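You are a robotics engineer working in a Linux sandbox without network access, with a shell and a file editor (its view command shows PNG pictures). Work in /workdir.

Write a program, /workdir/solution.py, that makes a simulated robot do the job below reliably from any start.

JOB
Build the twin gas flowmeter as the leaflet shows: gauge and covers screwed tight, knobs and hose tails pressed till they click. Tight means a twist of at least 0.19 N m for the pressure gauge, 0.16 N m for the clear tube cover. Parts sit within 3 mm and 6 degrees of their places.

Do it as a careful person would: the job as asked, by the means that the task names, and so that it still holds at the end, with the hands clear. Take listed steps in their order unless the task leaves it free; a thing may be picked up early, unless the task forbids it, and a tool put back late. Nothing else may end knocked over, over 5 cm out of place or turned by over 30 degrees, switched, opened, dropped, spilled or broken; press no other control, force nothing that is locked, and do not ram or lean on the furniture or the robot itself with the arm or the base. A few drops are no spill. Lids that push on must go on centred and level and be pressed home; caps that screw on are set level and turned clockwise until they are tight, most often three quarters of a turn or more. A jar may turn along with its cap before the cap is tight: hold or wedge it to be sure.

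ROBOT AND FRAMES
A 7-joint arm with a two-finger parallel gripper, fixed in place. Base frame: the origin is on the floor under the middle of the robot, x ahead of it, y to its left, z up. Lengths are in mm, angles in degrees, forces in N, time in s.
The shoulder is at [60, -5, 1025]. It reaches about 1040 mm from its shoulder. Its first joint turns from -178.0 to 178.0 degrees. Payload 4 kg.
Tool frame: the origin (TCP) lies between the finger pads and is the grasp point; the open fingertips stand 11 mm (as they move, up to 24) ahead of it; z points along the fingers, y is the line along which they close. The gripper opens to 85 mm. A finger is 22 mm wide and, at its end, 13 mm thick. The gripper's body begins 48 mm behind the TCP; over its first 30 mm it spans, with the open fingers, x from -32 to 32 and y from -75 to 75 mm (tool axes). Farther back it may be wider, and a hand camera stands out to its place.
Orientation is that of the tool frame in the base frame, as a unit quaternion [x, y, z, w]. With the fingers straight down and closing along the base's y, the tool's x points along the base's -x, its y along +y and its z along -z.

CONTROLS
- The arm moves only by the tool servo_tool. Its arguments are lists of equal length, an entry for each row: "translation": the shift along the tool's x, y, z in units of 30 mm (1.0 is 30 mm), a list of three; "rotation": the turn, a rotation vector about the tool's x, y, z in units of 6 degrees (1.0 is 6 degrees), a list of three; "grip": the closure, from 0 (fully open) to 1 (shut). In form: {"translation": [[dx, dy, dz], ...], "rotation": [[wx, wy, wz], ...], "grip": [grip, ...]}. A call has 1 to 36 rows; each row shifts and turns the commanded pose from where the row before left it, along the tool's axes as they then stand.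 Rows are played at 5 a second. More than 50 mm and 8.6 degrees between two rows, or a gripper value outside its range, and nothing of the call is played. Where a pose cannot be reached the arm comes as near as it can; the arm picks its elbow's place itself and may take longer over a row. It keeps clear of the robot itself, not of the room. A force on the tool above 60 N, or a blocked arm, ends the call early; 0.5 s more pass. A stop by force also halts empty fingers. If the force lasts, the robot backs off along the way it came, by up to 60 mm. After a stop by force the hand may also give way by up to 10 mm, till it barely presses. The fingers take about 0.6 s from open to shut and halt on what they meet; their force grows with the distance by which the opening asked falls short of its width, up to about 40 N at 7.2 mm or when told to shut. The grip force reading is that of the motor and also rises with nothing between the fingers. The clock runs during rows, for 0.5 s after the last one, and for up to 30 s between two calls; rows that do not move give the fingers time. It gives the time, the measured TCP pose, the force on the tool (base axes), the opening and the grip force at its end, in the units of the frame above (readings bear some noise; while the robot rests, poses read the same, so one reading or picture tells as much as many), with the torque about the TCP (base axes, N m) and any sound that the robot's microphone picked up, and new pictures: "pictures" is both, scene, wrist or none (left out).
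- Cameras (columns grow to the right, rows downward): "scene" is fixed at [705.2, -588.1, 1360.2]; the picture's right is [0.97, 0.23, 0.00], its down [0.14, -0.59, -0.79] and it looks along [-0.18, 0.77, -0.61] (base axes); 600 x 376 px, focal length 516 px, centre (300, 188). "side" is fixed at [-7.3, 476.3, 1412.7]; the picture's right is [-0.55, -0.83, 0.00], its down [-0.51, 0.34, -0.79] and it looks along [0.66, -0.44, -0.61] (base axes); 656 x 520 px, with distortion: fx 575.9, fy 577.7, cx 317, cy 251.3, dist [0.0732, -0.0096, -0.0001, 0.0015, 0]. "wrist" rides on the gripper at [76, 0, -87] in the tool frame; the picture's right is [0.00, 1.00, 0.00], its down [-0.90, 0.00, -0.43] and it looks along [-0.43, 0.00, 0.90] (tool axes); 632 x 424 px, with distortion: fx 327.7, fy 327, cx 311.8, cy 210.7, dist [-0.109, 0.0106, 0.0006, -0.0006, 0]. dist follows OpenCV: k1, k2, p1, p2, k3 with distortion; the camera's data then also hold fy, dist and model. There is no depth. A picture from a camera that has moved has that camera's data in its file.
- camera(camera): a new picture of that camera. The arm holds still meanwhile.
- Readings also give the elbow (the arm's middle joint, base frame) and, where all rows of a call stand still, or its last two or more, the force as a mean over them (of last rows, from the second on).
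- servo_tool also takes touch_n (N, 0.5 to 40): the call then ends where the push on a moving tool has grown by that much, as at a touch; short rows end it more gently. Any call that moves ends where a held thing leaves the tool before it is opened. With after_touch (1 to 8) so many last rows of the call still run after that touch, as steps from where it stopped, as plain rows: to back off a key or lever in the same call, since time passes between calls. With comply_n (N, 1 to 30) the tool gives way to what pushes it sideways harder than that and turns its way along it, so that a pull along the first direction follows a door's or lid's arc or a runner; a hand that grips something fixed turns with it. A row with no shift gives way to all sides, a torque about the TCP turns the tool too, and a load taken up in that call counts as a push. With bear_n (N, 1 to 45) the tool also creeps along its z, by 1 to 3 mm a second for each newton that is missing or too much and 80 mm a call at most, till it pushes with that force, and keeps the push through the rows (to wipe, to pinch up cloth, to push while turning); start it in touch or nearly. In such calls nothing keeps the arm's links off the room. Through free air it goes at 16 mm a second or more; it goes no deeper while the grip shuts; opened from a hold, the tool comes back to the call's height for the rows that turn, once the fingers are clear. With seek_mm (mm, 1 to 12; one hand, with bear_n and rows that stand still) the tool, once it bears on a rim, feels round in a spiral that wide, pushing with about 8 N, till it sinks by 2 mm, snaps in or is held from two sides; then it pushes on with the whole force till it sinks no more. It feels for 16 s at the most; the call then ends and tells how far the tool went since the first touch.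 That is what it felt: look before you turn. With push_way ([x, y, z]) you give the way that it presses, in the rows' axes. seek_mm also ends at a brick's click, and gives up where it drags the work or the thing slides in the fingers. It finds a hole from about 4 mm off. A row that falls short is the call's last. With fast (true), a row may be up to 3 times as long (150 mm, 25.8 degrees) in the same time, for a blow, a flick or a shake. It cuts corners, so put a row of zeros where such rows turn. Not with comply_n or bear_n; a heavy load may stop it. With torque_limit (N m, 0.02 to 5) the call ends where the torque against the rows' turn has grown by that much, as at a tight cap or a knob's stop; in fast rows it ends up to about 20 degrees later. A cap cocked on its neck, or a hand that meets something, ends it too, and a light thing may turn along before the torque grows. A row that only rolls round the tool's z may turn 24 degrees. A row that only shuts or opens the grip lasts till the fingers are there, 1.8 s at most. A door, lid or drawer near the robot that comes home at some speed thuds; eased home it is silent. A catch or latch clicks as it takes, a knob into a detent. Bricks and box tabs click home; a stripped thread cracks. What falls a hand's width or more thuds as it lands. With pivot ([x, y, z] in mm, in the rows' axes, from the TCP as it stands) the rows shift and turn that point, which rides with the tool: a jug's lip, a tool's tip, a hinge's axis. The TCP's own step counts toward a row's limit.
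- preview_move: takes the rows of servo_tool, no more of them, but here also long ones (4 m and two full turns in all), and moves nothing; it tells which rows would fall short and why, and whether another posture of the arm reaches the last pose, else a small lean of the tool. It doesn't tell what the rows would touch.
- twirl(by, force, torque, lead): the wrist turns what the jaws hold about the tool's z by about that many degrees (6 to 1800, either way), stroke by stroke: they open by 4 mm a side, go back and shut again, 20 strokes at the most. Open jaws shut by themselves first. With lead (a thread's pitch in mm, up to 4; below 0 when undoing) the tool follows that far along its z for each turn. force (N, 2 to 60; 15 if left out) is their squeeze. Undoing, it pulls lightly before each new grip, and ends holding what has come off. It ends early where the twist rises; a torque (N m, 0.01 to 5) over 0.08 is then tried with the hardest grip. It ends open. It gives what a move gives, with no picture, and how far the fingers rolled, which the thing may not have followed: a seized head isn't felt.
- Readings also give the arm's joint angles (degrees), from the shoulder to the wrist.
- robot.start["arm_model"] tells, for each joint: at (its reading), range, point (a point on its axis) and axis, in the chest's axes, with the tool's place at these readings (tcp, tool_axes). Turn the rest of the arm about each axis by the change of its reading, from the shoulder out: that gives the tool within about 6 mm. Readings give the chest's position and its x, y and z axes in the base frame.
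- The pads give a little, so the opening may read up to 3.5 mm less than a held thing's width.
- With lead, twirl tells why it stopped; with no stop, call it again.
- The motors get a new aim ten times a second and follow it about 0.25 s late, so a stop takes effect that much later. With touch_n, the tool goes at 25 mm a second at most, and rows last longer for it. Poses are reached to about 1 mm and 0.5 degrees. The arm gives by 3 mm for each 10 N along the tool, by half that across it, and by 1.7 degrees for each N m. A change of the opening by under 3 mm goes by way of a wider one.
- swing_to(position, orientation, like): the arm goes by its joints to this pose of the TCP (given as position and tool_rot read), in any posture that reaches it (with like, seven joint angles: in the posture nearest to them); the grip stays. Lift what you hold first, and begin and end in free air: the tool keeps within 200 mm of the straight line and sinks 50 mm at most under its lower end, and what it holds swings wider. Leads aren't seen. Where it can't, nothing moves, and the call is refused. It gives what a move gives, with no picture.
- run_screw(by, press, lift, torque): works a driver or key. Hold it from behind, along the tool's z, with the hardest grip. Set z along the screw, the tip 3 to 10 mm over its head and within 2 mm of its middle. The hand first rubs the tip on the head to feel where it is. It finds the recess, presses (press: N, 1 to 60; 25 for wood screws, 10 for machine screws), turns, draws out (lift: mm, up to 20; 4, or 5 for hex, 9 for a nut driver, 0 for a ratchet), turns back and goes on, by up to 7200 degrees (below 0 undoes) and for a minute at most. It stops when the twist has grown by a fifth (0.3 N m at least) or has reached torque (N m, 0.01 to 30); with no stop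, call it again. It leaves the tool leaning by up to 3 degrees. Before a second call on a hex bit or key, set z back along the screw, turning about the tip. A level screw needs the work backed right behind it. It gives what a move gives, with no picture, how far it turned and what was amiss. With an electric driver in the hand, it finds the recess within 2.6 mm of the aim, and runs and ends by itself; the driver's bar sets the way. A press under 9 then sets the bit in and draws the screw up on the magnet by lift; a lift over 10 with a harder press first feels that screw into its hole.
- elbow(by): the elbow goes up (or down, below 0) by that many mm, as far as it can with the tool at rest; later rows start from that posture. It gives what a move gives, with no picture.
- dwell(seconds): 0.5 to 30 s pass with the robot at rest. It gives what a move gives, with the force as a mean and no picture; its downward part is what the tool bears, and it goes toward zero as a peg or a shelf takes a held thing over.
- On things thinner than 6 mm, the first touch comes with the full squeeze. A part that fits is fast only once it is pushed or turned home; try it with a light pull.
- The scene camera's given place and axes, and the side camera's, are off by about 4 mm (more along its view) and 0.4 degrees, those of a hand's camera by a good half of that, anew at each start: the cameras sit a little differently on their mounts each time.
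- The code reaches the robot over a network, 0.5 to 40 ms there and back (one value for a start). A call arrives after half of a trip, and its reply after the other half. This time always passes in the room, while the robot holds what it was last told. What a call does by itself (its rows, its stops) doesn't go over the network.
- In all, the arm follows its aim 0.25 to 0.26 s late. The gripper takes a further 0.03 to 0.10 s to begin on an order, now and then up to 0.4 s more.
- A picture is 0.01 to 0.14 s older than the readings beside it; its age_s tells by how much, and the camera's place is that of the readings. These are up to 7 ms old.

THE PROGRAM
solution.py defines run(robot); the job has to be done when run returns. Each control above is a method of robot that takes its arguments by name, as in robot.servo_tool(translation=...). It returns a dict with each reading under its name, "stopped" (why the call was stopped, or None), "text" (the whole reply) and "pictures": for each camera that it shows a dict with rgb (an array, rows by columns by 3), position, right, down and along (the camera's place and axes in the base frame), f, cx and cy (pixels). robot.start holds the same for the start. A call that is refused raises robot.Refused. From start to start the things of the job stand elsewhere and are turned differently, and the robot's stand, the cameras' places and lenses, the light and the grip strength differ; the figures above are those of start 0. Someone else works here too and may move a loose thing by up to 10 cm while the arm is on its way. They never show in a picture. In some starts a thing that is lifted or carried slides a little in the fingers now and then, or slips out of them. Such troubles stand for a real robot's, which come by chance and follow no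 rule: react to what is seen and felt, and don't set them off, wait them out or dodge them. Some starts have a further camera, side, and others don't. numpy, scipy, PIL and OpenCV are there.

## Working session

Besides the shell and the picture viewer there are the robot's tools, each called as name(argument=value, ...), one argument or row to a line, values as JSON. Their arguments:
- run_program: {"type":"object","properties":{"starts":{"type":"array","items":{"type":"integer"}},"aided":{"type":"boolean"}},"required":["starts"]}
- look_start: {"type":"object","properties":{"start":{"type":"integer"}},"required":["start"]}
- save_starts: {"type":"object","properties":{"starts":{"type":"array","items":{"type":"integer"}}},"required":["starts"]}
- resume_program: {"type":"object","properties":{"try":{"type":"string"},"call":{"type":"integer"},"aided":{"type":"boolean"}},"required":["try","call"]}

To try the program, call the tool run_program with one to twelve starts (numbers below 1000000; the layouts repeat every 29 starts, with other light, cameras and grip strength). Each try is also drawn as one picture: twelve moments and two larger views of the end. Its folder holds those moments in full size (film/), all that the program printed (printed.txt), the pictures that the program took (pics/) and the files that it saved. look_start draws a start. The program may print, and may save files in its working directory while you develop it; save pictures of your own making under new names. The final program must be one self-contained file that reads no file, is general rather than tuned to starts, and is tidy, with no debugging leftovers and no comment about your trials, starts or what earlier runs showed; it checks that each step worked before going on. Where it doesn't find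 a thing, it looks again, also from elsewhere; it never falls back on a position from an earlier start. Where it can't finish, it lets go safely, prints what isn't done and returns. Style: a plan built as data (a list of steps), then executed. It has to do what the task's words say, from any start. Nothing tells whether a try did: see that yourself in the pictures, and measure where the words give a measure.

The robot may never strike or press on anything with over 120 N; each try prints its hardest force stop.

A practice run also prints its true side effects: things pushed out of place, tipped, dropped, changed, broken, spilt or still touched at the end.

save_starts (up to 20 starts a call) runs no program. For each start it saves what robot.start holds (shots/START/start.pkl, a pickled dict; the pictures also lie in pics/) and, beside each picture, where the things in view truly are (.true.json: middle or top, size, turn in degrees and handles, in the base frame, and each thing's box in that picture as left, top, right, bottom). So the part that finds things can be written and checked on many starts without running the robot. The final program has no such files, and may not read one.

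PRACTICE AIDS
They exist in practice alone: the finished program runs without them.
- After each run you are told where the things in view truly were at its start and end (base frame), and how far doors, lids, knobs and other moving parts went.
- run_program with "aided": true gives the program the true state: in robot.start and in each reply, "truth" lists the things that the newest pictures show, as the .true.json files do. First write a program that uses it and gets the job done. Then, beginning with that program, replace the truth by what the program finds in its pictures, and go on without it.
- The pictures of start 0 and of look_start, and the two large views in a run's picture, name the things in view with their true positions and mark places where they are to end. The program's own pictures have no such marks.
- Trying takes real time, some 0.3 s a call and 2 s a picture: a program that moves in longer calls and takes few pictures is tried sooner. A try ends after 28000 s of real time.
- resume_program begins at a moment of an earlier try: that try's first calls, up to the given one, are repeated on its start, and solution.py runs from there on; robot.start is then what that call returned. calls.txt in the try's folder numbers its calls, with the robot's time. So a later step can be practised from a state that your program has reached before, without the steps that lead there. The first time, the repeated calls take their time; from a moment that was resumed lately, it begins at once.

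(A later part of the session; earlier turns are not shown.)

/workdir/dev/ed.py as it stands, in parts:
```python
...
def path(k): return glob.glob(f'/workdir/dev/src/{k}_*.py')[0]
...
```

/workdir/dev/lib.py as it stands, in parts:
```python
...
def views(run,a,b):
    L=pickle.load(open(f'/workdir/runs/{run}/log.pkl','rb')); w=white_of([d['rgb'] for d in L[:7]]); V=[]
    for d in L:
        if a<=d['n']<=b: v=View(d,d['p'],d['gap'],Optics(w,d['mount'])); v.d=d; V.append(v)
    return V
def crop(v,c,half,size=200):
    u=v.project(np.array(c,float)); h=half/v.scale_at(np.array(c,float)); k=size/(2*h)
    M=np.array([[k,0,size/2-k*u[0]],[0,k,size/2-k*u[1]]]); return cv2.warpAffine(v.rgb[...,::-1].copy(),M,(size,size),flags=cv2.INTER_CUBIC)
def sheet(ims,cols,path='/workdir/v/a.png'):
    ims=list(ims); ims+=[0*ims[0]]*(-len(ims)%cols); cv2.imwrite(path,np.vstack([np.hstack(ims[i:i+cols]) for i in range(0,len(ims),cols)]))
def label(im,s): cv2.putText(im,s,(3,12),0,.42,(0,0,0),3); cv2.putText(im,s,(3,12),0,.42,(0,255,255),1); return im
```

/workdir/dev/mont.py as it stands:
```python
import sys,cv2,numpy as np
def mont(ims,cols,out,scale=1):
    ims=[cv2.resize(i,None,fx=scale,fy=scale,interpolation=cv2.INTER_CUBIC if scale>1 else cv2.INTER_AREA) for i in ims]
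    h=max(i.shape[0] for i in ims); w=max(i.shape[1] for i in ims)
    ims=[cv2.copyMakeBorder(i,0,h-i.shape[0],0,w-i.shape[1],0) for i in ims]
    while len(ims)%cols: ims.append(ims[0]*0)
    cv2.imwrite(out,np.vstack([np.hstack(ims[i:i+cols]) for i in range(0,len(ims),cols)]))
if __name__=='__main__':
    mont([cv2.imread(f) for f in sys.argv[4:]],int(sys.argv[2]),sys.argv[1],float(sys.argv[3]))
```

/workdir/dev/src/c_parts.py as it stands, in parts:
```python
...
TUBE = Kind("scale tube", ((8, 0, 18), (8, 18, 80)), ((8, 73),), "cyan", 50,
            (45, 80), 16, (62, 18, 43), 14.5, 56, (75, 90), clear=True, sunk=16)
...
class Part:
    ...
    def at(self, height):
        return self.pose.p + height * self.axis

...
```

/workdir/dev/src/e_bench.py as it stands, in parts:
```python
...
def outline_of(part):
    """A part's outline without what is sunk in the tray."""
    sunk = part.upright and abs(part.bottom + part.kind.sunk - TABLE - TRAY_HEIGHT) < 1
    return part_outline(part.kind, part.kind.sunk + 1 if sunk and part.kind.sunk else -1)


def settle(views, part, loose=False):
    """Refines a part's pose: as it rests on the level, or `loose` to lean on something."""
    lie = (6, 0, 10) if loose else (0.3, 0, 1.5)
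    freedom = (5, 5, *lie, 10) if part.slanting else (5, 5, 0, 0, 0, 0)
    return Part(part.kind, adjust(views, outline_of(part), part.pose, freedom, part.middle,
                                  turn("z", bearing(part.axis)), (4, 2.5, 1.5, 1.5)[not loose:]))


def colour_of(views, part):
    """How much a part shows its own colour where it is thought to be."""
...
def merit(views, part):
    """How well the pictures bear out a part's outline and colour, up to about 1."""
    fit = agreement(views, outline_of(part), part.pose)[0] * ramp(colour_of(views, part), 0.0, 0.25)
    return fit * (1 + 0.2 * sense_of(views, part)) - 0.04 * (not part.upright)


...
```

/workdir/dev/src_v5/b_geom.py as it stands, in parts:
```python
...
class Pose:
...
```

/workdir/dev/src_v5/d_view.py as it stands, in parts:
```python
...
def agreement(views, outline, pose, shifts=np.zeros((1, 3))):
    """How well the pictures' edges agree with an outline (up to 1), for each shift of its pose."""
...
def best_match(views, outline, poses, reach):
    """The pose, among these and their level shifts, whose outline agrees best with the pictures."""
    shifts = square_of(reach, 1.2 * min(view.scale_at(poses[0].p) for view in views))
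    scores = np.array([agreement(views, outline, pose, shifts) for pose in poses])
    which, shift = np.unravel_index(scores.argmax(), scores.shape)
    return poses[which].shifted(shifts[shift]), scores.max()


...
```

```bash
cd /workdir/dev; cat src/e_bench.py; cat /tmp/c2.py; ls ../runs/032_start27/pics | sed -n '1,3p;$p'; grep -n -E '^ *(58[01]|63[34]|79[01])\b' ../runs/032_start27/calls.txt | cut -c1-200
```

```text
# ---------------------------------------------------------------- finding things

SURE, LIKELY = 0.42, 0.12       # merits from afar: a part is there, or the place is worth a closer look
PERCH = 15.0                    # radius of a thing on whose top a fallen part may well stay
GRID = np.stack(np.meshgrid(np.arange(100.0, 1100, 3), np.arange(-480.0, 760, 3), indexing="ij"), -1)


def lifted(xy, z):
    return np.concatenate([xy, np.broadcast_to(z, xy.shape[:-1])[..., None]], -1)


def peaks_of(values, least, most):
    """Grid places of the highest separate peaks."""
    values = ndimage.gaussian_filter(values, 1.0)
    top = (values == ndimage.maximum_filter(values, 5)) & (values > least)
    return GRID[top][np.argsort(-values[top])[:most]]


def find_block(views):
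    """The block's pose from its outline and its two blue ports, or the hose tails in them; else None."""
    x, y, _, z, _ = BLOCK_RINGS[2]
    ports = np.vstack([peaks_of(blur(colour_at(views, colour, lifted(GRID, TABLE + height)), 2), 0.05, 12)
                       for colour, height in (("blue", z), (TAIL.colour, TAIL.seat[2] + TAIL.mark))])
    lines = [((a + b) / 2, bearing(a - b) + off) for a, b in combinations(ports, 2) if abs(norm(a - b) - 2 * x) < 10
             for off in (-2, 0, 2, 178, 180, 182)]
    guesses = [Pose(lifted(middle, TABLE) - y * heading(angle + 90), turn("z", angle)) for middle, angle in lines]
    if not guesses:
        return None
    pose, score = best_match(views, block_outline, guesses, 6)
    return pose if score > 0.3 else None


def find_tray(views):
    """The tray's pose from its wood and its rim, or None."""
    wood = colour_at(views, "wood", lifted(GRID, TABLE + TRAY_HEIGHT)) > 0.6
    labels, count = ndimage.label(ndimage.binary_opening(wood, iterations=3))
    if not count:
        return None
    cells = GRID[labels == np.bincount(labels[labels > 0]).argmax()]
    centre, _, angle = cv2.minAreaRect(cells.astype(np.float32))
    guesses = [Pose(lifted(np.array(centre), TABLE), turn("z", angle + side + off))
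               for side in (0, 90) for off in range(-3, 4)]
    pose, score = best_match(views, tray_outline, guesses, 14)
    return adjust(views, tray_outline, pose, (5, 5, 0, 0, 0, 3)) if score > 0.3 else None


def triangulate(views):
    """Points in space from features that two views share."""
    sift, matcher = cv2.SIFT_create(1500), cv2.BFMatcher()
    features = []
    for view in views:
        spots, codes = sift.detectAndCompute(cv2.cvtColor(view.rgb, cv2.COLOR_RGB2GRAY), view.open_sight)
        if len(spots) > 10:
            features.append((view.camera().p, view.rays(np.array([spot.pt for spot in spots])), codes))
    cloud = [np.zeros((0, 3))]
    for (eye_a, rays_a, codes_a), (eye_b, rays_b, codes_b) in combinations(features, 2):
        pairs = [(m.queryIdx, m.trainIdx) for m, n in matcher.knnMatch(codes_a, codes_b, 2)
                 if m.distance < 0.8 * n.distance]
        if pairs:
            a, b = rays_a[[i for i, _ in pairs]], rays_b[[j for _, j in pairs]]
            across = np.cross(a, b)
            size = np.maximum((across ** 2).sum(1), 1e-6)
            depth = (np.cross(eye_b - eye_a, b) * across).sum(1) / size
            sound = (abs(unit(across) @ (eye_b - eye_a)) < 4) & (size > 0.03) & (depth > 100)
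            cloud.append((eye_a + depth[:, None] * a)[sound])
    return np.vstack(cloud)


def find_leaflet(views):
    """The middle of the leaning card's foot (x along it, z out of its face) and a safe half width, or None."""
    cloud = triangulate(views)
    cloud = cloud[(cloud[:, 2] > TABLE + 5) & (cloud[:, 2] < TABLE + 400)]
    high = cloud[cloud[:, 2] > TABLE + 60]
    if len(high) < 15:
        return None
    trios = high[np.random.default_rng(0).integers(len(high), size=(500, 3))]
    normals = unit(np.cross(trios[:, 1] - trios[:, 0], trios[:, 2] - trios[:, 0]))
    near = (abs(((cloud[:, None] - trios[:, 0]) * normals).sum(2)) < 4) & (abs(abs(normals[:, 2]) - 0.5) < 0.35)
    face = cloud[near[:, near.sum(0).argmax()]]
    if len(face) < 15:
        return None
    normal = np.linalg.svd(face - face.mean(0), full_matrices=False)[2][2]
    normal = normal * np.sign(normal[2])
    along = unit(np.cross(UP, normal))
    middle, upward = face.mean(0), np.cross(normal, along)
    middle += along * np.percentile((face - middle) @ along, (1.5, 98.5)).mean()
    foot = Pose(middle - upward * (middle[2] - TABLE) / upward[2], np.array([along, upward, normal]).T)
    fit, score = best_match(views, leaflet_outline, [foot.shifted(x * along) for x in np.arange(-70, 70, 1.5)], 0)
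    return (fit, LEAFLET_HALF + 3) if score > 0.47 else (foot, LEAFLET_HALF + 45)


def outline_of(part):
    """A part's outline without what is sunk in the tray."""
    sunk = part.upright and abs(part.bottom + part.kind.sunk - TABLE - TRAY_HEIGHT) < 1
    return part_outline(part.kind, part.kind.sunk + 1 if sunk and part.kind.sunk else -1)


def settle(views, part, loose=False):
    """Refines a part's pose: as it rests on the level, or `loose` to lean on something."""
    lie = (6, 0, 10) if loose else (0.3, 0, 1.5)
    freedom = (5, 5, *lie, 10) if part.slanting else (5, 5, 0, 0, 0, 0)
    return Part(part.kind, adjust(views, outline_of(part), part.pose, freedom, part.middle,
                                  turn("z", bearing(part.axis)), (4, 2.5, 1.5, 1.5)[not loose:]))


def colour_of(views, part):
    """How much a part shows its own colour where it is thought to be."""
    kind = part.kind
    if kind is GAUGE and not part.upright:
        return 0.2 + colour_at(views, "brass", part.pose.to_world(circle(4, 5 * UP)[0])).mean()
    heights = (kind.mark,) if kind.height > 30 else (3, kind.mark)
    return max(colour_at(views, kind.colour, part.pose.to_world(circle(kind.width * share, z * UP)[0])).mean()
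               for z in heights for share in (0.15, 0.35))


def sense_of(views, part):
    """Evidence, from -1 to 1, that a part with like ends is the way round that it is thought to be."""
    kind, votes = part.kind, 0.0
    if kind is TUBE and part.slanting:
        foot, top = (colour_at(views, kind.colour, part.pose.to_world(circle(4, z * UP)[0])).mean() for z in (9, 70))
        votes = 2 * (top - foot)
    for view, (way, z) in product(views if kind.hollow else (), ((-1, 0), (1, kind.height))):
        facing = way * unit(view.camera().p - part.at(z)) @ part.axis
        inside, outside = (view.pick(view.tones[..., 0], view.project(part.pose.to_world(circle(r, z * UP)[0])))
                           for r in (0.6 * kind.hollow[0], (kind.hollow[0] + kind.radius) / 2))
        darker = ramp(np.median(outside) - np.median(inside), 0.02, 0.16)
        votes += ramp(facing, 0.2, 0.5) * (2 * darker - 1) * (1 if z == kind.hollow[1] else -1)
    return np.clip(votes, -1, 1)


def merit(views, part):
    """How well the pictures bear out a part's outline and colour, up to about 1."""
    fit = agreement(views, outline_of(part), part.pose)[0] * ramp(colour_of(views, part), 0.0, 0.25)
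    return fit * (1 + 0.2 * sense_of(views, part)) - 0.04 * (not part.upright)


def convincing(kind):
    """The merit that a close look must give; clear parts show fainter edges."""
    return 0.22 if kind.clear else 0.32


def plausible(kind):
    """The merit that will do where a part is expected, or when there is no better place for it."""
    return 0.78 * convincing(kind)


def still_there(views, part):
    near = [view for view in views if view.shows(part.middle)]
    return bool(near) and merit(near, settle(near, part)) > 1.5 * LIKELY


def fit_on_seat(views, home):
    """The part that is on the seat of `home`, as it stands there, be it high or cocked; or None."""
    kind, outline = home.kind, part_outline(home.kind)
    rises = np.arange(-2, kind.travel + 2, 0.5)[:, None] * UP
    guess = home.pose.shifted(rises[agreement(views, outline, home.pose, rises).argmax()])
    part = Part(kind, adjust(views, outline, guess, (1, 1, 3, 1, 1, 0), home.middle))
    fit = agreement(views, outline, part.pose)[0]
    if kind.height < 45:
        axes = [heading(azimuth, 90 - lean) for lean in (10, 17, 24, 31) for azimuth in range(0, 360, 24)]
        guesses = [Pose(home.at(kind.travel) - depth * axis, frame_along(axis)) for axis in axes for depth in (1, 3, 5)]
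        guess = best_match(views, outline, guesses, 1.5)[0]
        cocked = Part(kind, adjust(views, outline, guess, (2, 2, 2, 8, 8, 0), Part(kind, guess).middle))
        better = agreement(views, outline, cocked.pose)[0]
        if slant_of(cocked.axis) > 6 and better > max(fit, 0.28) + 0.12:
            part, fit = cocked, better
    return part if fit > 0.28 and colour_of(views, part) > 0.04 else None


def holds_float(views, seat):
    """Whether a tube is redder at the float's place than higher up."""
    low, high = (np.mean([view.pick(view.tones[..., 1], view.project(circle(2, seat + z * UP)[0])) for view in views])
                 for z in (FLOAT.height - 3, FLOAT.height + 12))
    return low - high > 0.17


@dataclass
class Bench:
    """What is known of the things on the table."""
    block: Pose = None
    tray: Pose = None
    leaflet: tuple = None
    parts: list = field(default_factory=list)
    firm: list = field(default_factory=list)        # points known to lie over the table top
    snags: list = field(default_factory=list)       # poses on the way to which the fingers have met something

    def loose(self, kind=None):
        return [part for part in self.parts if not part.side and kind in (None, part.kind)]

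    def missing(self):
        return [kind for kind in KINDS if sum(part.kind is kind for part in self.parts) < kind.count]

    def fitted(self, kind, side):
        return next((part for part in self.parts if part.kind is kind and part.side == side), None)

    def seat(self, kind, side):
        return self.block.to_world(np.array(kind.seat) * [side, 1, 1])

    def mouth(self, kind, side):
        """Where a part's foot first meets its seat."""
        return self.seat(kind, side) + kind.travel * UP

    def is_at_seat(self, part, side):
        return part.upright and norm((part.pose.p - self.seat(part.kind, side))[:2]) < 4

    def safe_level(self):
        """The height above which the hand cannot meet a part whose place is not known."""
        return TABLE + max([TRAY_HEIGHT + kind.height for kind in self.missing()], default=0)

    def move_block(self, block):
        self.block = block
        for part in self.parts:
            if part.side:
                part.pose = Pose(self.seat(part.kind, part.side), np.eye(3))

    def note_table(self):
        """Notes where things stand; there is table top between those places, and a strip of it beside the tray."""
        self.firm = [part.pose.p for part in self.parts] + [
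            pose.to_world([x * a, y * b, 0]) for pose, x, y, _ in self.slabs() for a, b in product((1, -1), (1, -1))]
        if self.tray:
            away = max(np.r_[self.tray.R.T[:2], -self.tray.R.T[:2]], key=lambda way: way @ (self.tray.p - self.block.p))
            self.firm += [self.tray.p + 290 * away + side * 110 * np.cross(UP, away) for side in (1, -1)]
        if self.leaflet:
            self.firm += [self.leaflet[0].to_world([side * LEAFLET_HALF, 0, 0]) for side in (1, -1)]

    def slabs(self):
        slabs = [(self.block, x, y, TABLE + top) for x, y, top in BLOCK_SLABS]
        return slabs + ([(self.tray, *TRAY_HALVES, TABLE + TRAY_HEIGHT)] if self.tray else [])

    def ground(self, xy, least=PERCH):
        """The height of the table, the tray, the block, or a post or part with at least this radius."""
        height = np.full(xy.shape[:-1], TABLE)
        posts = [(self.block.to_world([x, y, 0]), r, TABLE + top) for x, y, r, top in BLOCK_POSTS] + [
            (part.middle, part.kind.radius, part.at(part.kind.height)[2]) for part in self.parts if part.upright]
        for centre, radius, top in posts:
            if radius >= least:
                height = np.where(norm(xy - centre[:2]) < radius, np.maximum(height, top), height)
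        for pose, half_x, half_y, top in self.slabs():
            local = abs(pose.to_local(lifted(xy, TABLE)))
            height = np.where((local[..., 0] < half_x) & (local[..., 1] < half_y), np.maximum(height, top), height)
        return height

    def has_room_for(self, part):
        """Whether a part could be there without being inside something else."""
        core = np.array([part.at(part.kind.height * share) for share in (0.3, 0.5, 0.8)])
        return Obstacles(self, off_card=-2).clearance(core) > min(0.6 * part.kind.radius, 4)

    def stances(self, kind, xy, height, fallen):
        """The ways in which a part may rest with its axis at `height` over `xy`, each as a list of poses."""
        reach = kind.height / 2 + 5 if fallen else 3
        around = xy + square_of(reach, reach / 2)[:, :2]
        grounds = np.union1d(self.ground(around), self.ground(around, 9 if fallen else PERCH))
        step = 15 if kind.height < 60 else 6
        for ground in grounds:
            for sunk in {0, kind.sunk * (ground == TABLE + TRAY_HEIGHT)}:
                yield [resting(kind, UP, xy, ground - sunk, height)]
            for slant in kind.slants if fallen else ():
                azimuths = [0] if slant == 180 else np.arange(0, 180 if slant == 90 and kind is FLOAT else 360, step)
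                yield [resting(kind, heading(azimuth + bearing(xy - SHOULDER[:2]) + 90, 90 - slant), xy, ground, height)
                       for azimuth in azimuths]

    def recognise(self, views, kind, xy, height, reach, fallen):
        """Fits of a part that has its axis at `height` over about `xy`, with their merits, best first."""
        rough = [view.halved() if view.scale_at(lifted(xy, TABLE)) < kind.height / 50 else view for view in views]
        fits = []
        for poses in self.stances(kind, xy, height, fallen):
            outline = outline_of(Part(kind, poses[0]))
            part = Part(kind, best_match(rough, outline, poses, reach)[0])
            ways = (part, part.flipped()) if part.slanting and (kind.hollow or kind is TUBE) else (part,)
            fits += [settle(views, settle(rough, way, kind.height > 60)) for way in ways]
        return sorted(((part, merit(views, part)) for part in fits), key=lambda fit: -fit[1])

    def spots(self, views, colour, heights, size, most):
        """Places clear of the known things at which a colour stands out at `heights` over the ground."""
        ground = self.ground(GRID)
        tint = colour_at(views, colour, lifted(GRID, ground + heights)) * (self.ground(GRID, 9.5) == ground)
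        tint, obstacles = blur(tint, size / 18) - blur(tint, size / 3), Obstacles(self, off_card=-4)
        spots = (lifted(xy, self.ground(xy)) for xy in peaks_of(tint * self.nearness, 0.08, 150))
        return [spot for spot in spots if obstacles.clearance(spot[None] + 5 * UP) > 0][:most]

    @property
    def nearness(self):
        """For the grid: 1 round the block and the tray, less far from them."""
        return 1 - 0.6 * ramp(3 * ndimage.distance_transform_edt(self.ground(GRID) == TABLE), 150, 300)

    def candidates(self, views, kind, fallen, breadth):
        """Fits of a kind of part wherever its colour, or something new, stands out; with their merits."""
        def spots(colour, heights, size, most):
            return self.spots(views, colour, heights, size, most * breadth)

        standing = kind.mark - kind.sunk * (self.ground(GRID) == TABLE + TRAY_HEIGHT)
        size, clues = max(kind.height, kind.width), []
        if size < 30 or not fallen:
            clues += [(spot, kind.mark, 8) for spot in spots(kind.colour, standing, kind.width, 7 if fallen else 10)]
        if fallen:
            for colour in sorted({"brass" if kind is GAUGE else kind.colour, "new"} - {"white", "dark"}):
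                clues += [(spot, kind.height / 2, 6 + size / 5) for spot in spots(colour, kind.radius, 1.3 * size, 3)]
            if kind is COVER:
                clues += [(spot, kind.mark, 12) for spot in spots(kind.colour, kind.radius, kind.width, 6)]
        for spot, height, reach in clues:
            near = [view for view in views if view.shows(spot + kind.radius * UP)]
            if near:
                yield self.recognise(near, kind, spot[:2], height, reach, fallen)[0]

    def is_over_table(self, point, margin):
        hull = cv2.convexHull(np.float32([known[:2] for known in self.firm]))
        return cv2.pointPolygonTest(hull, (float(point[0]), float(point[1])), True) > margin

    def free_spots(self, part, obstacles):
        """Places on the table with room round them, handiest first."""
        spots = [lifted(xy, TABLE) for xy in GRID[::8, ::8].reshape(-1, 2) if self.is_over_table(xy, 10)]
        room = [min(obstacles.clearance(spot[None] + 10 * UP, table=False), 70) for spot in spots]
        cost = [norm(spot - part.pose.p) / 10 + abs(norm((spot - SHOULDER)[:2]) - 600) / 10 - space
                for spot, space in zip(spots, room)]
        return [spots[i] for i in np.argsort(cost) if room[i] > part.kind.radius + 15]


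class Obstacles:
    """The things on the table as rounded boxes that reach down to it.

    Since nothing overhangs, the way straight up from a free pose is free as well.
    """

    def __init__(self, bench, without=(), open_at=None, also=(), floor=TABLE, off_card=3.0):
        rows = [(*pose.p[:2], bearing(pose.R[:, 0]), x, y, 0, top) for pose, x, y, top in bench.slabs()]
        posts = [(*bench.block.to_world([x, y, 0])[:2], 0, 0, 0, r, TABLE + top) for x, y, r, top in BLOCK_POSTS]
        for part in [part for part in bench.parts if part not in without] + list(also):
            kind = part.kind
            if part.slanting:
                half = kind.height / 2 * norm(part.axis[:2]) + kind.radius * abs(part.axis[2])
                rows.append((*part.middle[:2], bearing(part.axis), half, kind.radius, 0,
                             part.pose.p[2] + lift_of(kind, -part.axis)))
            else:
                posts += [(*part.middle[:2], 0, 0, 0, r, max(part.at(a)[2], part.at(b)[2])) for r, a, b in kind.body]
        rows += [post for post in posts if open_at is None or norm(np.array(post[:2]) - open_at[:2]) > 6]
        self.boxes, self.leaflet, self.snags = np.array(rows, float), bench.leaflet, bench.snags
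        self.floor, self.off_card = floor, off_card

    def squared_to(self, point):
        """The azimuths along and across the walls near a point."""
        walls = self.boxes[(self.boxes[:, 3] > 0) & (self.distances(lifted(point[None, :2], TABLE))[0] < 25), 2]
        return np.add.outer(np.unique(walls), np.arange(0, 360, 90)).ravel()

    def distances(self, points):
        x, y, azimuth, half_x, half_y, radius, top = self.boxes.T
        dx, dy = points[:, :1] - x, points[:, 1:2] - y
        along = abs(dx * cos(azimuth) + dy * sin(azimuth)) - half_x
        across = abs(dy * cos(azimuth) - dx * sin(azimuth)) - half_y
        return corner_distance(corner_distance(along, across) - radius, 3 * (points[:, 2:] - top))

    def clearance(self, points, table=True):
        """Least distance from the points to anything; height counts threefold, being known better."""
        least = 3 * (points[:, 2].min() - self.floor) if table else 200.0
        if self.leaflet:
            local = self.leaflet[0].to_local(points)
            beside, above = abs(local[:, 0]) - self.leaflet[1], points[:, 2] - TABLE - 300
            least = min(least, np.max([local[:, 2] - self.off_card, beside, above], 0).min())
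        points = points[points[:, 2] < self.boxes[:, 6].max() + 30]
        return min(least, self.distances(points).min(initial=90.0))


def corner_distance(a, b):
    return np.hypot(np.maximum(a, 0), np.maximum(b, 0)) + np.minimum(np.maximum(a, b), 0)


import json,sys,numpy as np,cv2
run=sys.argv[1]; out=[]
for n,P in eval(sys.argv[2]):
    d=json.load(open(f'/workdir/runs/{run}/pics/{n:03d}_wrist.json')); im=cv2.imread(f'/workdir/runs/{run}/pics/{n:03d}_wrist.png')
    v=np.array(P,float)-np.array(d['position']); z=v@d['along']; x=d['cx']+d['f']*(v@d['right'])/z; y=d['cy']+d['f']*(v@d['down'])/z
    h=45*d['f']/z; k=300/(2*h)
    c=cv2.warpAffine(im,np.array([[k,0,150-k*x],[0,k,150-k*y]]),(300,300),flags=cv2.INTER_CUBIC); cv2.putText(c,str(n),(5,20),0,.6,(0,255,255),2); out.append(c)
out+=[0*out[0]]*(-len(out)%4)
cv2.imwrite('/workdir/v/a.png',np.vstack([np.hstack(out[i:i+4]) for i in range(0,len(out),4)]))
000_scene.json
000_scene.png
000_side.json
987_wrist.png
580:580 1020.4 s servo_tool
581:581 1020.4 s camera
633:633 1109.5 s servo_tool
634:634 1109.5 s camera
790:790 1375.0 s servo_tool
791:791 1375.0 s camera
```

```bash
cd /workdir/dev; cat src/d_view.py src/c_parts.py; cat lib.py
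```

```text
# ---------------------------------------------------------------- pictures

LENS = ("f", "fy", "cx", "cy", "dist", "right", "down", "along")


def ramp(values, low, high):
    return np.clip((values - low) / (high - low), 0, 1)


def blur(image, sigma):
    return cv2.GaussianBlur(image, (0, 0), sigma)


def white_of(images):
    """The colour that plain light grey has under this light."""
    pixels = np.vstack([image[:250:4, ::4].reshape(-1, 3) for image in images]).astype(float) + 1
    level = pixels.mean(1)
    return np.median(pixels[(pixels.max(1) < 1.4 * pixels.min(1)) & (level >= np.median(level))], 0)


@dataclass
class Optics:
    """What is learnt about the hand camera: its white, and its mount's error as a shift and a turn."""
    white: np.ndarray = None
    mount: np.ndarray = field(default_factory=lambda: np.zeros(6))


class View:
    """A picture of the hand camera together with the pose it was taken from."""

    def __init__(self, picture, position, gap, optics):
        self.rgb, self.gap, self.optics = np.ascontiguousarray(picture["rgb"], np.uint8), gap, optics
        self.lens = {"fy": picture["f"], "dist": np.zeros(5), **{key: picture[key] for key in LENS if key in picture}}
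        axes = np.array([picture["right"], picture["down"], picture["along"]]).T
        self.tool = Pose(position, Rotation.from_matrix(axes @ CAMERA_AXES.T).as_matrix())
        self.focal, self.centre = np.array([self.lens[key] for key in LENS[:4]], float).reshape(2, 2)
        self.distortion = np.array(self.lens["dist"], float)

    def camera(self, change=0.0):
        mount = self.optics.mount + change
        return Pose(self.tool.to_world(CAMERA_AT + mount[:3]), self.tool.R @ CAMERA_AXES @ spin(mount[3:]))

    def project(self, points, change=0.0):
        local = self.camera(change).to_local(points)
        x, y = np.moveaxis(local[..., :2] / np.maximum(local[..., 2:], 1.0), -1, 0)
        k1, k2, p1, p2, _ = self.distortion
        r2 = x * x + y * y
        gain = 1 + k1 * r2 + k2 * r2 * r2
        bent = np.stack([x * gain + 2 * p1 * x * y + p2 * (r2 + 2 * x * x),
                         y * gain + 2 * p2 * x * y + p1 * (r2 + 2 * y * y)], -1)
        return np.clip(bent, -20, 20) * self.focal + self.centre

    def rays(self, pixels):
        flat = cv2.undistortPoints(((pixels - self.centre) / self.focal)[:, None], np.eye(3), self.distortion)
        return unit(np.c_[flat[:, 0], np.ones(len(flat))] @ self.camera().R.T)

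    def scale_at(self, point):
        """Millimetres to a pixel."""
        return norm(point - self.camera().p) / self.focal[0]

    def pick(self, image, pixels):
        index = np.rint(pixels).astype(int)
        return image[index[..., 1].clip(0, image.shape[0] - 1), index[..., 0].clip(0, image.shape[1] - 1)]

    def shows(self, points):
        return self.pick(self.open_sight, self.project(points)) > 0

    def halved(self):
        """The same view at half the size, in which a rough guess still meets its edges."""
        return View({"rgb": cv2.resize(self.rgb, None, fx=0.5, fy=0.5, interpolation=cv2.INTER_AREA),
                     **self.lens, **{key: self.lens[key] / 2 for key in LENS[:4]}},
                    self.tool.p, self.gap, self.optics)

    def compare(self, earlier):
        """Adds the map "new" of the edges that an earlier picture from the same place does not have."""
        before = cv2.dilate(abs(earlier.edges), np.ones((7, 7), np.uint8))
        self.colours["new"] = np.uint8(255 * ramp(blur(ramp(abs(self.edges) - before, 0.15, 0.5), 2), 0, 0.4))

    @cached_property
    def open_sight(self):
        """Mask of the picture without its border and the fingers."""
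        mask = np.zeros(self.rgb.shape[:2], np.uint8)
        mask[4:-4, 4:-4] = 1
        for box, side in product(finger_boxes(self.gap + 1), (1, -1)):
            points = self.tool.to_world(box_surface(*box, 10) * [1, side, 1])
            pixels = self.project(points[self.camera().to_local(points)[:, 2] > 25])
            cv2.fillConvexPoly(mask, cv2.convexHull(np.rint(pixels).astype(np.int32)), 0)
        return mask

    @property
    def tones(self):
        """Brightness, redness and blueness on a log scale; plain light grey is about 0 in each."""
        logs = np.float32(np.log(np.arange(256)[:, None, None] / self.optics.white + 0.08))
        return cv2.transform(cv2.LUT(self.rgb, logs), np.array([[1 / 3, 1 / 3, 1 / 3], [1, -1, 0], [0, -1, 1]]))

    @property
    def contrasts(self):
        """The tones, weighted so that a change of colour counts for more than a shadow."""
        return cv2.transform(self.tones, np.diag([1.0, 3.0, 3.0]))

    @cached_property
    def edges(self):
        """Direction of the edge at each pixel as a doubled angle; its length is 1 at a sharp edge."""
        fine, broad = ((cv2.Sobel(image, -1, 1, 0) + 1j * cv2.Sobel(image, -1, 0, 1)) / 8
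                       for image in (blur(self.contrasts, 0.8), blur(self.contrasts, 3)))
        power = (abs(fine) ** 2).sum(2) + 1e-9
        sharp = ramp((fine * broad.conj()).real.sum(2) / power, 1.0, 0.55)
        return (sharp * (fine ** 2).sum(2) / (power + 0.022 ** 2)).astype(np.complex64)

    @cached_property
    def colours(self):
        """How much each pixel looks like each of the kit's colours, from 0 to 1."""
        level, red, blue = cv2.split(blur(self.tones, 0.8))
        grey, cyan = ramp(np.hypot(red, blue), 0.22, 0.12), blue - red
        bright = blur(level, 2)
        maps = {"red": ramp(red, 0.3, 0.55),
                "green": ramp(-red, 0.15, 0.35) * ramp(-blue, 0.0, 0.2),
                "blue": ramp(blue, 0.15, 0.35),
                "brass": ramp(-blue, 0.25, 0.6) * ramp(red, 0.5, 0.35) * ramp(red, 0.0, 0.1),
                "wood": ramp(-blue, 0.1, 0.2) * ramp(red, 0.4, 0.3) * ramp(red, 0.03, 0.08),
                "white": grey * ramp(bright - blur(level, 9), 0.02, 0.14) * ramp(bright, -0.3, -0.1)}
        maps["new"] = np.zeros_like(level)
        maps["dark"] = grey * ramp(level, -0.3, -0.5)
        maps["cyan"] = ramp(cyan, -0.15, 0.0) * ramp(cyan - blur(cyan, 12), 0.03, 0.25) * ramp(level, -0.9, -0.6)
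        return {name: np.uint8(255 * image) for name, image in maps.items()}


def colour_at(views, colour, points):
    """How much the points show a colour, as a mean over the views that have them in sight."""
    total, seen = 0.0, 0.0
    for view in views:
        pixels = view.project(points)
        shown = view.pick(view.open_sight, pixels)
        total, seen = total + shown * (view.pick(view.colours[colour], pixels) / 255), seen + shown
    return total / np.maximum(seen, min(len(views), 1.5))


# ---------------------------------------------------------------- outlines and their fit to pictures

def circle(radius, centre, spacing=2.0):
    """Points of a level circle and their outward directions."""
    angles = np.linspace(0, 360, max(12, int(2 * np.pi * radius / spacing)), endpoint=False)
    outward = np.c_[cos(angles), sin(angles), 0 * angles]
    return centre + radius * outward, outward


def rectangle(half_x, half_y, z):
    """Points of a level rectangle and their outward directions."""
    points, outward = [], []
    for way in np.array([(1, 0, 0), (0, 1, 0), (-1, 0, 0), (0, -1, 0)], float):
        points.append((way + np.linspace(-0.9, 0.9, 14)[:, None] * np.cross(UP, way)) * [half_x, half_y, 0] + z * UP)
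        outward.append(np.tile(way, (14, 1)))
    return np.vstack(points), np.vstack(outward)


def far_rims(rims, eye):
    """Of rims with their outward directions, the stretches that stand out against what is behind them."""
    points, outward = map(np.vstack, zip(*rims))
    far = (unit(eye - points) * outward).sum(1) < 0.05
    return points[far], np.cross(UP, outward[far])


def block_outline(eye):
    rims = [rectangle(*slab) for slab in BLOCK_SLABS]
    for x, y, radius, z, way in BLOCK_RINGS:
        points, outward = circle(radius, np.array([x, y, z]), 2.5)
        if radius > 2 or unit(eye - points[0])[2] > 0.8:
            rims.append((points, outward if way > 0 else outward / 100))
    return far_rims(rims, eye)


def tray_outline(_eye):
    points, outward = rectangle(*TRAY_HALVES, TRAY_HEIGHT)
    return points, np.cross(UP, outward)


def leaflet_outline(_eye):
    points = np.array([(side * (LEAFLET_HALF - inset), y, 0.0)
                       for side, inset, y in product((1, -1), (0, LEAFLET_BORDER), range(20, 200, 6))])
    return points, 0 * points + [0, 1, 0]


def hidden_by(cylinder, points, eye):
    """Which points an upright cylinder about the origin hides from the eye."""
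    radius, low, high = cylinder
    ray = eye - points
    a, b = (ray[:, :2] ** 2).sum(1) + 1e-9, (ray[:, :2] * points[:, :2]).sum(1)
    root = np.sqrt(np.maximum(b * b - a * ((points[:, :2] ** 2).sum(1) - (radius - 0.3) ** 2), 0))
    ends = (np.array([[low + 0.3], [high - 0.3]]) - points[:, 2]) / np.where(ray[:, 2] == 0, 1e-9, ray[:, 2])
    return np.max([(-b - root) / a, ends.min(0), 0 * a], 0) < np.minimum((-b + root) / a, ends.max(0))


@lru_cache(None)
def rims_of(kind):
    rings = {(r, z) for r, low, high in kind.looks for z in (low, high)
             if not any(wider > r and z in (a, b) for wider, a, b in kind.looks)}
    points, outward = map(np.vstack, zip(*(circle(r, z * UP) for r, z in sorted(rings) + list(kind.rings))))
    return points, np.cross(UP, outward)


def part_outline(kind, lowest=-1.0):
    """A function that gives a part's visible edges (points and directions) for an eye in its frame."""
    def outline(eye):
        points, tangents = ([item] for item in rims_of(kind))
        for (radius, low, high), side in product(kind.looks, (1, -1)):
            if norm(eye[:2]) > 1.5 * radius:
                graze = bearing(eye) + side * np.degrees(np.arccos(radius / norm(eye[:2])))
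                spacing = 2.0 * (1 + kind.clear) / norm(unit(eye)[:2])
                heights = np.arange(low + 1, high, spacing)[:, None]
                points.append(radius * heading(graze) + heights * UP)
                tangents.append(UP + 0 * heights)
        points, tangents = np.vstack(points), np.vstack(tangents)
        shown = points[:, 2] > lowest
        for cylinder in kind.looks:
            if not kind.clear or cylinder[2] - cylinder[1] < 20:
                shown &= ~hidden_by(cylinder, points, eye)
        return points[shown], tangents[shown]
    return outline


def traced(view, outline, pose):
    """An outline's points in sight: their pixels, their normals there, and the share of line each stands for."""
    points, tangents = outline(pose.to_local(view.camera().p))
    pixels = view.project(pose.to_world(points))
    along = (view.project(pose.to_world(points + 0.1 * unit(tangents))) - pixels) * 10
    shown = view.pick(view.open_sight, pixels) > 0
    share = np.minimum(norm(along) * view.scale_at(pose.p), 1) ** 2
    return points[shown], pixels[shown], unit(along)[shown, ::-1] * [1, -1], share[shown]


def agreement(views, outline, pose, shifts=np.zeros((1, 3))):
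    """How well the pictures' edges agree with an outline (up to 1), for each shift of its pose."""
    total, count = np.zeros(len(shifts)), 0
    for view in views:
        points, pixels, normals, share = traced(view, outline, pose)
        if len(points):
            middle = pose.to_world(points.mean(0))
            moved = pixels + (view.project(middle + shifts) - view.project(middle))[:, None]
            edge = view.pick(view.edges, moved) * (normals @ [1, -1j]) ** 2
            total += np.maximum(3 * edge.real - 2 * abs(edge), -0.3 * abs(edge)) @ share
            count += share.sum()
    return total / max(count, 15)


def square_of(reach, step):
    line = np.arange(-np.ceil(reach / step), np.ceil(reach / step) + 0.5) * step
    return np.array([(x, y, 0.0) for x in line for y in line])


def best_match(views, outline, poses, reach):
    """The pose, among these and their level shifts, whose outline agrees best with the pictures."""
    shifts = square_of(reach, 1.2 * min(view.scale_at(poses[0].p) for view in views))
    scores = np.array([agreement(views, outline, pose, shifts) for pose in poses])
    which, shift = np.unravel_index(scores.argmax(), scores.shape)
    return poses[which].shifted(shifts[shift]), scores.max()


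def nearest_match(view, outline, pose, window):
    """The points of an outline, put where the whole of it agrees best with the picture within a window of pixels."""
    moved, score = best_match([view], outline, [pose], window * view.scale_at(pose.p))
    points, pixels, normals, share = traced(view, outline, moved)
    return points, pixels, normals, share * ramp(score, 0.15, 0.4)


def nearest_edges(view, outline, pose, window):
    """For each point of an outline, the strongest edge across it within a window of pixels."""
    points, pixels, normals, share = traced(view, outline, pose)
    steps = np.arange(-window - 2, window + 2.1, 0.25)
    probes = pixels[:, None] + steps[:, None] * normals[:, None]
    profiles = np.stack([ndimage.map_coordinates(layer, [probes[..., 1], probes[..., 0]], order=1)
                         for layer in cv2.split(view.contrasts)], -1)
    strength = norm(ndimage.gaussian_filter1d(profiles, 2.5, axis=1, order=1)) * 4
    before, here, after = strength[:, 7:-9], strength[:, 8:-8], strength[:, 9:-7]
    peaks = np.where((here >= before) & (here > after), here / (1 + (steps[8:-8] / window) ** 2), 0)
    best = np.arange(len(points)), peaks.argmax(1)
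    bend = np.minimum(before[best] - 2 * here[best] + after[best], -1e-9)
    offset = steps[8:-8][best[1]] + 0.125 * (before[best] - after[best]) / bend
    found = peaks[best] > 0.02
    return (points[found], (pixels + offset[:, None] * normals)[found], normals[found],
            (share * ramp(here[best], 0.0, 0.1))[found])


def adjust(views, outline, pose, freedom, pivot=None, axes=np.eye(3), windows=(2.5, 1.5, 1.5)):
    """Moves a pose until its outline lies on the pictures' edges.

    `freedom` says how far it may be off along and about `axes`. With six more numbers the camera's
    mount is corrected as well.
    """
    pivot = pose.p if pivot is None else pivot
    freedom = np.r_[freedom, np.zeros(12 - len(freedom))]

    def placed(x):
        about = spin(axes @ x[3:6])
        return Pose(pivot + about @ (pose.p - pivot) + axes @ x[:3], about @ pose.R)

    def misfit(x):
        return np.concatenate([((view.project(placed(x).to_world(points), x[6:]) - pixels) * normals).sum(1)
                               for view, (points, pixels, normals, _) in zip(views, marks)])

    x, free, mount = np.zeros(12), np.flatnonzero(freedom), views[0].optics.mount.copy()
    for window in windows:
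        views[0].optics.mount = mount + x[6:]
        marks = [(nearest_edges if window < 6 else nearest_match)(view, outline, placed(x), window) for view in views]
        views[0].optics.mount = mount
        trust = np.concatenate([mark[3] for mark in marks])
        slopes = np.stack([(misfit(x + 0.01 * np.eye(12)[i]) - misfit(x)) * 100 for i in free], 1)
        for _ in range(5):
            off = misfit(x)
            weighted = slopes.T * trust / (1 + (off * 3 / window) ** 2)
            x[free] -= np.linalg.solve(weighted @ slopes + np.diag(freedom[free] ** -2.0),
                                       weighted @ off + x[free] / freedom[free] ** 2)
    views[0].optics.mount = mount + x[6:]
    return placed(x)


# ---------------------------------------------------------------- the kit

TABLE = 740.0
TRAY_HALVES, TRAY_HEIGHT = (130.0, 135.0), 20.0
LEAFLET_HALF, LEAFLET_BORDER = 210.0, 9.0


@dataclass(frozen=True, eq=False)
class Kind:
    """A round part; heights count from its foot along its axis."""
    name: str
    body: tuple             # cylinders: radius, from, to
    rings: tuple            # further circles that show: radius, height
    colour: str
    mark: float             # height at which that colour shows best
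    band: tuple             # the stretch that the pads may hold
    width: float            # gap of the fingers on it
    seat: tuple             # where its foot ends up, in the block's frame (mirrored in x for the twin)
    travel: float           # how far it slides or screws from first contact to its seat
    pad_floor: float        # the pads stay above this height, clear of the seat
    slants: tuple           # angles from upright at which it may lie when it has fallen
    clear: bool = False
    hollow: tuple = ()      # radius and height of an opening that tells its ends apart
    sunk: float = 0.0       # how deep it stands in its hole in the tray
    twist: float = 0.0      # torque that counts as tight
    clicks: bool = False
    bleed: float = 0.0      # how much smaller it looks, since the bright table bleeds into its edge

    @property
    def looks(self):
        """Its cylinders as they appear in pictures."""
        return [(r - self.bleed, low + self.bleed, high - self.bleed) for r, low, high in self.body]

    @property
    def height(self):
        return self.body[-1][2]

    @property
    def radius(self):
        return max(r for r, _, _ in self.body)

    @property
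    def bulk(self):
        """Its stoutest cylinder."""
        return max(self.body, key=lambda cylinder: cylinder[0] ** 2 * (cylinder[2] - cylinder[1]))

    @property
    def slack(self):
        """How far it can slide down in the fingers and still be held."""
        return self.height - self.pad_floor

    @property
    def count(self):
        return 2 if self.seat[0] else 1


GAUGE = Kind("pressure gauge", ((8, 0, 12), (21, 12, 31)), ((19.3, 32),), "white", 32,
             (12, 30), 42, (0, 18, 47), 6.5, 13, (25, 49, 90, 125, 155, 180), twist=0.19)
KNOB = Kind("valve knob", ((10.6, 0, 18),), (), "green", 15,
            (0, 18), 22, (25, -27, 45), 11, 3, (90, 180), hollow=(3.5, 0), clicks=True)
TAIL = Kind("hose tail", ((5, 0, 12), (7.8, 12, 22), (4.4, 22, 41)), ((2.4, 41),), "brass", 20,
            (23, 40), 10, (70, -27, 41), 10, 23, (70, 90, 110), clicks=True)
CUP = Kind("seal cup", ((11.4, 0, 19),), ((8.3, 19),), "red", 15,
           (0, 19), 23, (62, 18, 39), 9, 10, (90, 180), hollow=(8.3, 19))
TUBE = Kind("scale tube", ((8, 0, 18), (8, 18, 80)), ((8, 73),), "cyan", 50,
            (45, 80), 16, (62, 18, 43), 14.5, 56, (75, 90), clear=True, sunk=16)
FLOAT = Kind("float", ((4.9, 0, 17.8),), (), "red", 12,
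             (0, 18), 10, (62, 18, 63), 60, 7.5, (90,), bleed=0.45)
STOPPER = Kind("stopper", ((5.4, 0, 8), (10.5, 8, 18.2), (8.8, 18.2, 19.7)), (), "white", 19,
               (8, 19), 21, (62, 18, 115), 8, 9, (53, 90, 180))
COVER = Kind("tube cover", ((19.5, 0, 12.5), (18, 12.5, 97), (18.2, 97, 100.3), (16, 100.3, 103)), (), "dark", 101,
             (65, 103), 36, (62, 18, 39.3), 5.8, 78, (77, 90, 103), clear=True, twist=0.16)
KINDS = (GAUGE, KNOB, TAIL, CUP, TUBE, FLOAT, STOPPER, COVER)

# The block, in its own frame on the table: slabs (half length, half width, top) and posts (x, y, radius, top).
BLOCK_SLABS = ((110.2, 60.1, 11.2), (90.0, 44.9, 37.8))
BLOCK_POSTS = ((0, 18, 9, 54), (0, 58, 12, 34)) + tuple(
    (side * x, y, r, top) for side in (1, -1)
    for x, y, r, top in ((62, 18, 15, 48), (70, -27, 9, 51), (25, -27, 8.5, 45), (25, -27, 3, 56)))
# Its circles: x, y, radius, height, and +1 for an outer rim or -1 for a hole.
BLOCK_RINGS = tuple((side * x, y, r, z, way) for side in (1, -1) for x, y, r, z, way in (
    (62, 18, 14.2, 48.7, 1), (62, 18, 1.8, 39, -1), (70, -27, 8.7, 51.1, 1), (70, -27, 5.2, 51.1, -1)))


@dataclass(eq=False)
class Part:
    kind: Kind
    pose: Pose              # origin at the foot, z along the axis
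    side: int = 0           # the side of the block on which it is fitted; 0 while it is loose

    @property
    def axis(self):
        return self.pose.R[:, 2]

    @property
    def middle(self):
        return self.at(self.kind.height / 2)

    @property
    def upright(self):
        return self.axis[2] > 0.99

    @property
    def slanting(self):
        """Whether it lies or leans, being neither upright nor upside down."""
        return abs(self.axis[2]) <= 0.99

    @property
    def cocked(self):
        """Whether it leans only so far that the fingers can square it from any side."""
        return 0.85 < self.axis[2] <= 0.99

    @property
    def bottom(self):
        return self.pose.p[2] - lift_of(self.kind, self.axis)

    def at(self, height):
        return self.pose.p + height * self.axis

    def flipped(self):
        return Part(self.kind, Pose(self.at(self.kind.height), frame_along(-self.axis)))

    def carried(self, hand):
        """This part, posed in the tool frame, as it is in the room."""
        return Part(self.kind, Pose(hand.to_world(self.pose.p), hand.R @ self.pose.R))

    def gripped(self, hand):
        """This part in the tool frame, once the fingers have centred and squared it."""
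        axis = hand.R.T @ self.axis
        axis = unit(axis * ([0, 1, 0] if abs(axis[1]) > 0.7 else [1, 0, 1]))
        middle = hand.to_local(self.middle) * [1, 0, 1]
        return Part(self.kind, Pose(middle - self.kind.height / 2 * axis, frame_along(axis)))

    def surface(self):
        return self.pose.to_world(np.vstack([circle(r, z * UP, 6)[0] for r, low, high in self.kind.body
                                             for z in np.linspace(low, high, 5)]))


def slant_of(axis):
    return np.degrees(np.arccos(np.clip(axis[2], -1, 1)))


def frame_along(axis):
    return turn("ZY", bearing(axis), slant_of(axis))


def lift_of(kind, axis):
    """How high the middle of a part's foot is above the part's lowest point."""
    return max(r * norm(axis[:2]) - z * axis[2] for r, low, high in kind.body for z in (low, high))


def resting(kind, axis, xy, ground, height):
    """Pose of a part that rests on the ground with its axis at `height` over `xy`."""
    return Pose(np.array([*(xy - height * axis[:2]), ground + lift_of(kind, axis)]), frame_along(axis))

import glob,pickle,sys,time
sys.path.insert(0,'/workdir/dev')
for f in sorted(glob.glob('/workdir/dev/src/*.py')): exec(compile(open(f).read(),f,'exec'))
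from mont import mont
np.set_printoptions(suppress=True,linewidth=200,precision=2)
NAMES={'rubber seal cup':CUP,'scale tube':TUBE,'red float':FLOAT,'white tube stopper':STOPPER,'pressure gauge':GAUGE,'clear tube cover':COVER,'green valve knob':KNOB,'brass hose tail':TAIL}
def load(run,names=None,optics=None):
    L=pickle.load(open(f'/workdir/runs/{run}/log.pkl','rb'))
    if names: L=[d for d in L if d['name'].startswith(names)]
    o=optics or Optics(white_of([d['rgb'] for d in L[:10]]))
    V=[View(d,d['p'],d.get('gap') or 85,o) for d in L]
    for v,d in zip(V,L): v.d=d
    return V
def draw(v,items,k=2,mask=True,crop=None):
    im=v.rgb[...,::-1].copy()
    if mask: im[cv2.morphologyEx(v.open_sight,cv2.MORPH_GRADIENT,np.ones((2,2),np.uint8))>0]=(255,0,255)
    im=cv2.resize(im,None,fx=k,fy=k,interpolation=cv2.INTER_CUBIC)
    for outline,pose in items:
        for u in traced(v,outline,pose)[1]: cv2.circle(im,tuple(((u+.5)*k-.5).round().astype(int).tolist()),1,(0,255,0),-1)
    if crop is not None:
        c,h=crop; u=(v.project(c)*k).clip(0,[632*k,424*k]).round().astype(int); h=int(h*k); im=cv2.copyMakeBorder(im,h,h,h,h,0)[u[1]:u[1]+2*h,u[0]:u[0]+2*h]
    return im
def true_block(T):
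    b=[t for t in T if t['name']=='gas block'][0]; R=turn('z',b['yaw']); return Pose(np.array([*b['centre'][:2],TABLE])-4.5*R[:,1],R)
def track(run,name=None):
    """changes of the true places over a run"""
    L=pickle.load(open(f'/workdir/runs/{run}/log.pkl','rb')); last={}; out=[]
    for d in L:
        for t in d['truth']:
            if t['name'] in NAMES and (name is None or name in t['name']):
                key=(t['name'],tuple(t['centre']),t['tilt'])
                if not any(k[0]==key[0] and norm(np.subtract(k[1],key[1]))<2.5 and abs(k[2]-key[2])<5 for k in last):
                    last[key]=1; out.append((d['n'],d['name'].split('/')[-2:],t['name'],t['centre'],t['tilt'],t['yaw'],d['p'].round()))
    return out
def views(run,a,b):
    L=pickle.load(open(f'/workdir/runs/{run}/log.pkl','rb')); w=white_of([d['rgb'] for d in L[:7]]); V=[]
    for d in L:
        if a<=d['n']<=b: v=View(d,d['p'],d['gap'],Optics(w,d['mount'])); v.d=d; V.append(v)
    return V
def crop(v,c,half,size=200):
    u=v.project(np.array(c,float)); h=half/v.scale_at(np.array(c,float)); k=size/(2*h)
    M=np.array([[k,0,size/2-k*u[0]],[0,k,size/2-k*u[1]]]); return cv2.warpAffine(v.rgb[...,::-1].copy(),M,(size,size),flags=cv2.INTER_CUBIC)
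def sheet(ims,cols,path='/workdir/v/a.png'):
    ims=list(ims); ims+=[0*ims[0]]*(-len(ims)%cols); cv2.imwrite(path,np.vstack([np.hstack(ims[i:i+cols]) for i in range(0,len(ims),cols)]))
def label(im,s): cv2.putText(im,s,(3,12),0,.42,(0,0,0),3); cv2.putText(im,s,(3,12),0,.42,(0,255,255),1); return im
```

```bash
cd /workdir/dev; cat > /tmp/s27.py <<'E'
import sys; sys.path.insert(0,'/workdir/dev')
from lib import *
V=views('032_start27',0,2000)
ims=[]
P=Part(TUBE,Pose(np.array([627.2,47.8,740.]),np.eye(3)))
for v in V:
    if v.d['n'] in (543,545,581,628,630,634,687,740,788,791,794):
        pose,s=best_match([v],outline_of(P),[P.pose],4)
        f=settle([v],Part(TUBE,pose))
        print(v.d['n'],v.d['name'][-30:],f.pose.p,'agree',round(agreement([v],outline_of(f),f.pose)[0],2),'col',round(colour_of([v],f),2),'merit',round(merit([v],f),2))
        ims.append(label(crop(v,P.at(45),55,300),str(v.d['n'])))
sheet(ims,5)
E
python /tmp/s27.py
```

```text
545 over/find_missing/search/study [626.44  47.6  740.  ] agree 0.45 col 0.36 merit 0.45
581 /push_in/bring/take/sight [626.82  46.88 740.  ] agree 0.56 col 0.07 merit 0.15
630 over/find_missing/search/study [626.8   46.96 740.  ] agree 0.45 col 0.36 merit 0.45
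634 /push_in/bring/take/sight [626.43  47.07 740.  ] agree 0.56 col 0.07 merit 0.16
687 /push_in/bring/take/sight [627.2   47.22 740.  ] agree 0.57 col 0.07 merit 0.15
740 /push_in/bring/take/sight [626.7  47.2 740. ] agree 0.56 col 0.08 merit 0.17
788 over/find_missing/search/study [626.55  47.75 740.  ] agree 0.45 col 0.33 merit 0.45
791 /push_in/bring/take/sight [627.25  48.06 740.  ] agree 0.55 col 0.08 merit 0.18
```

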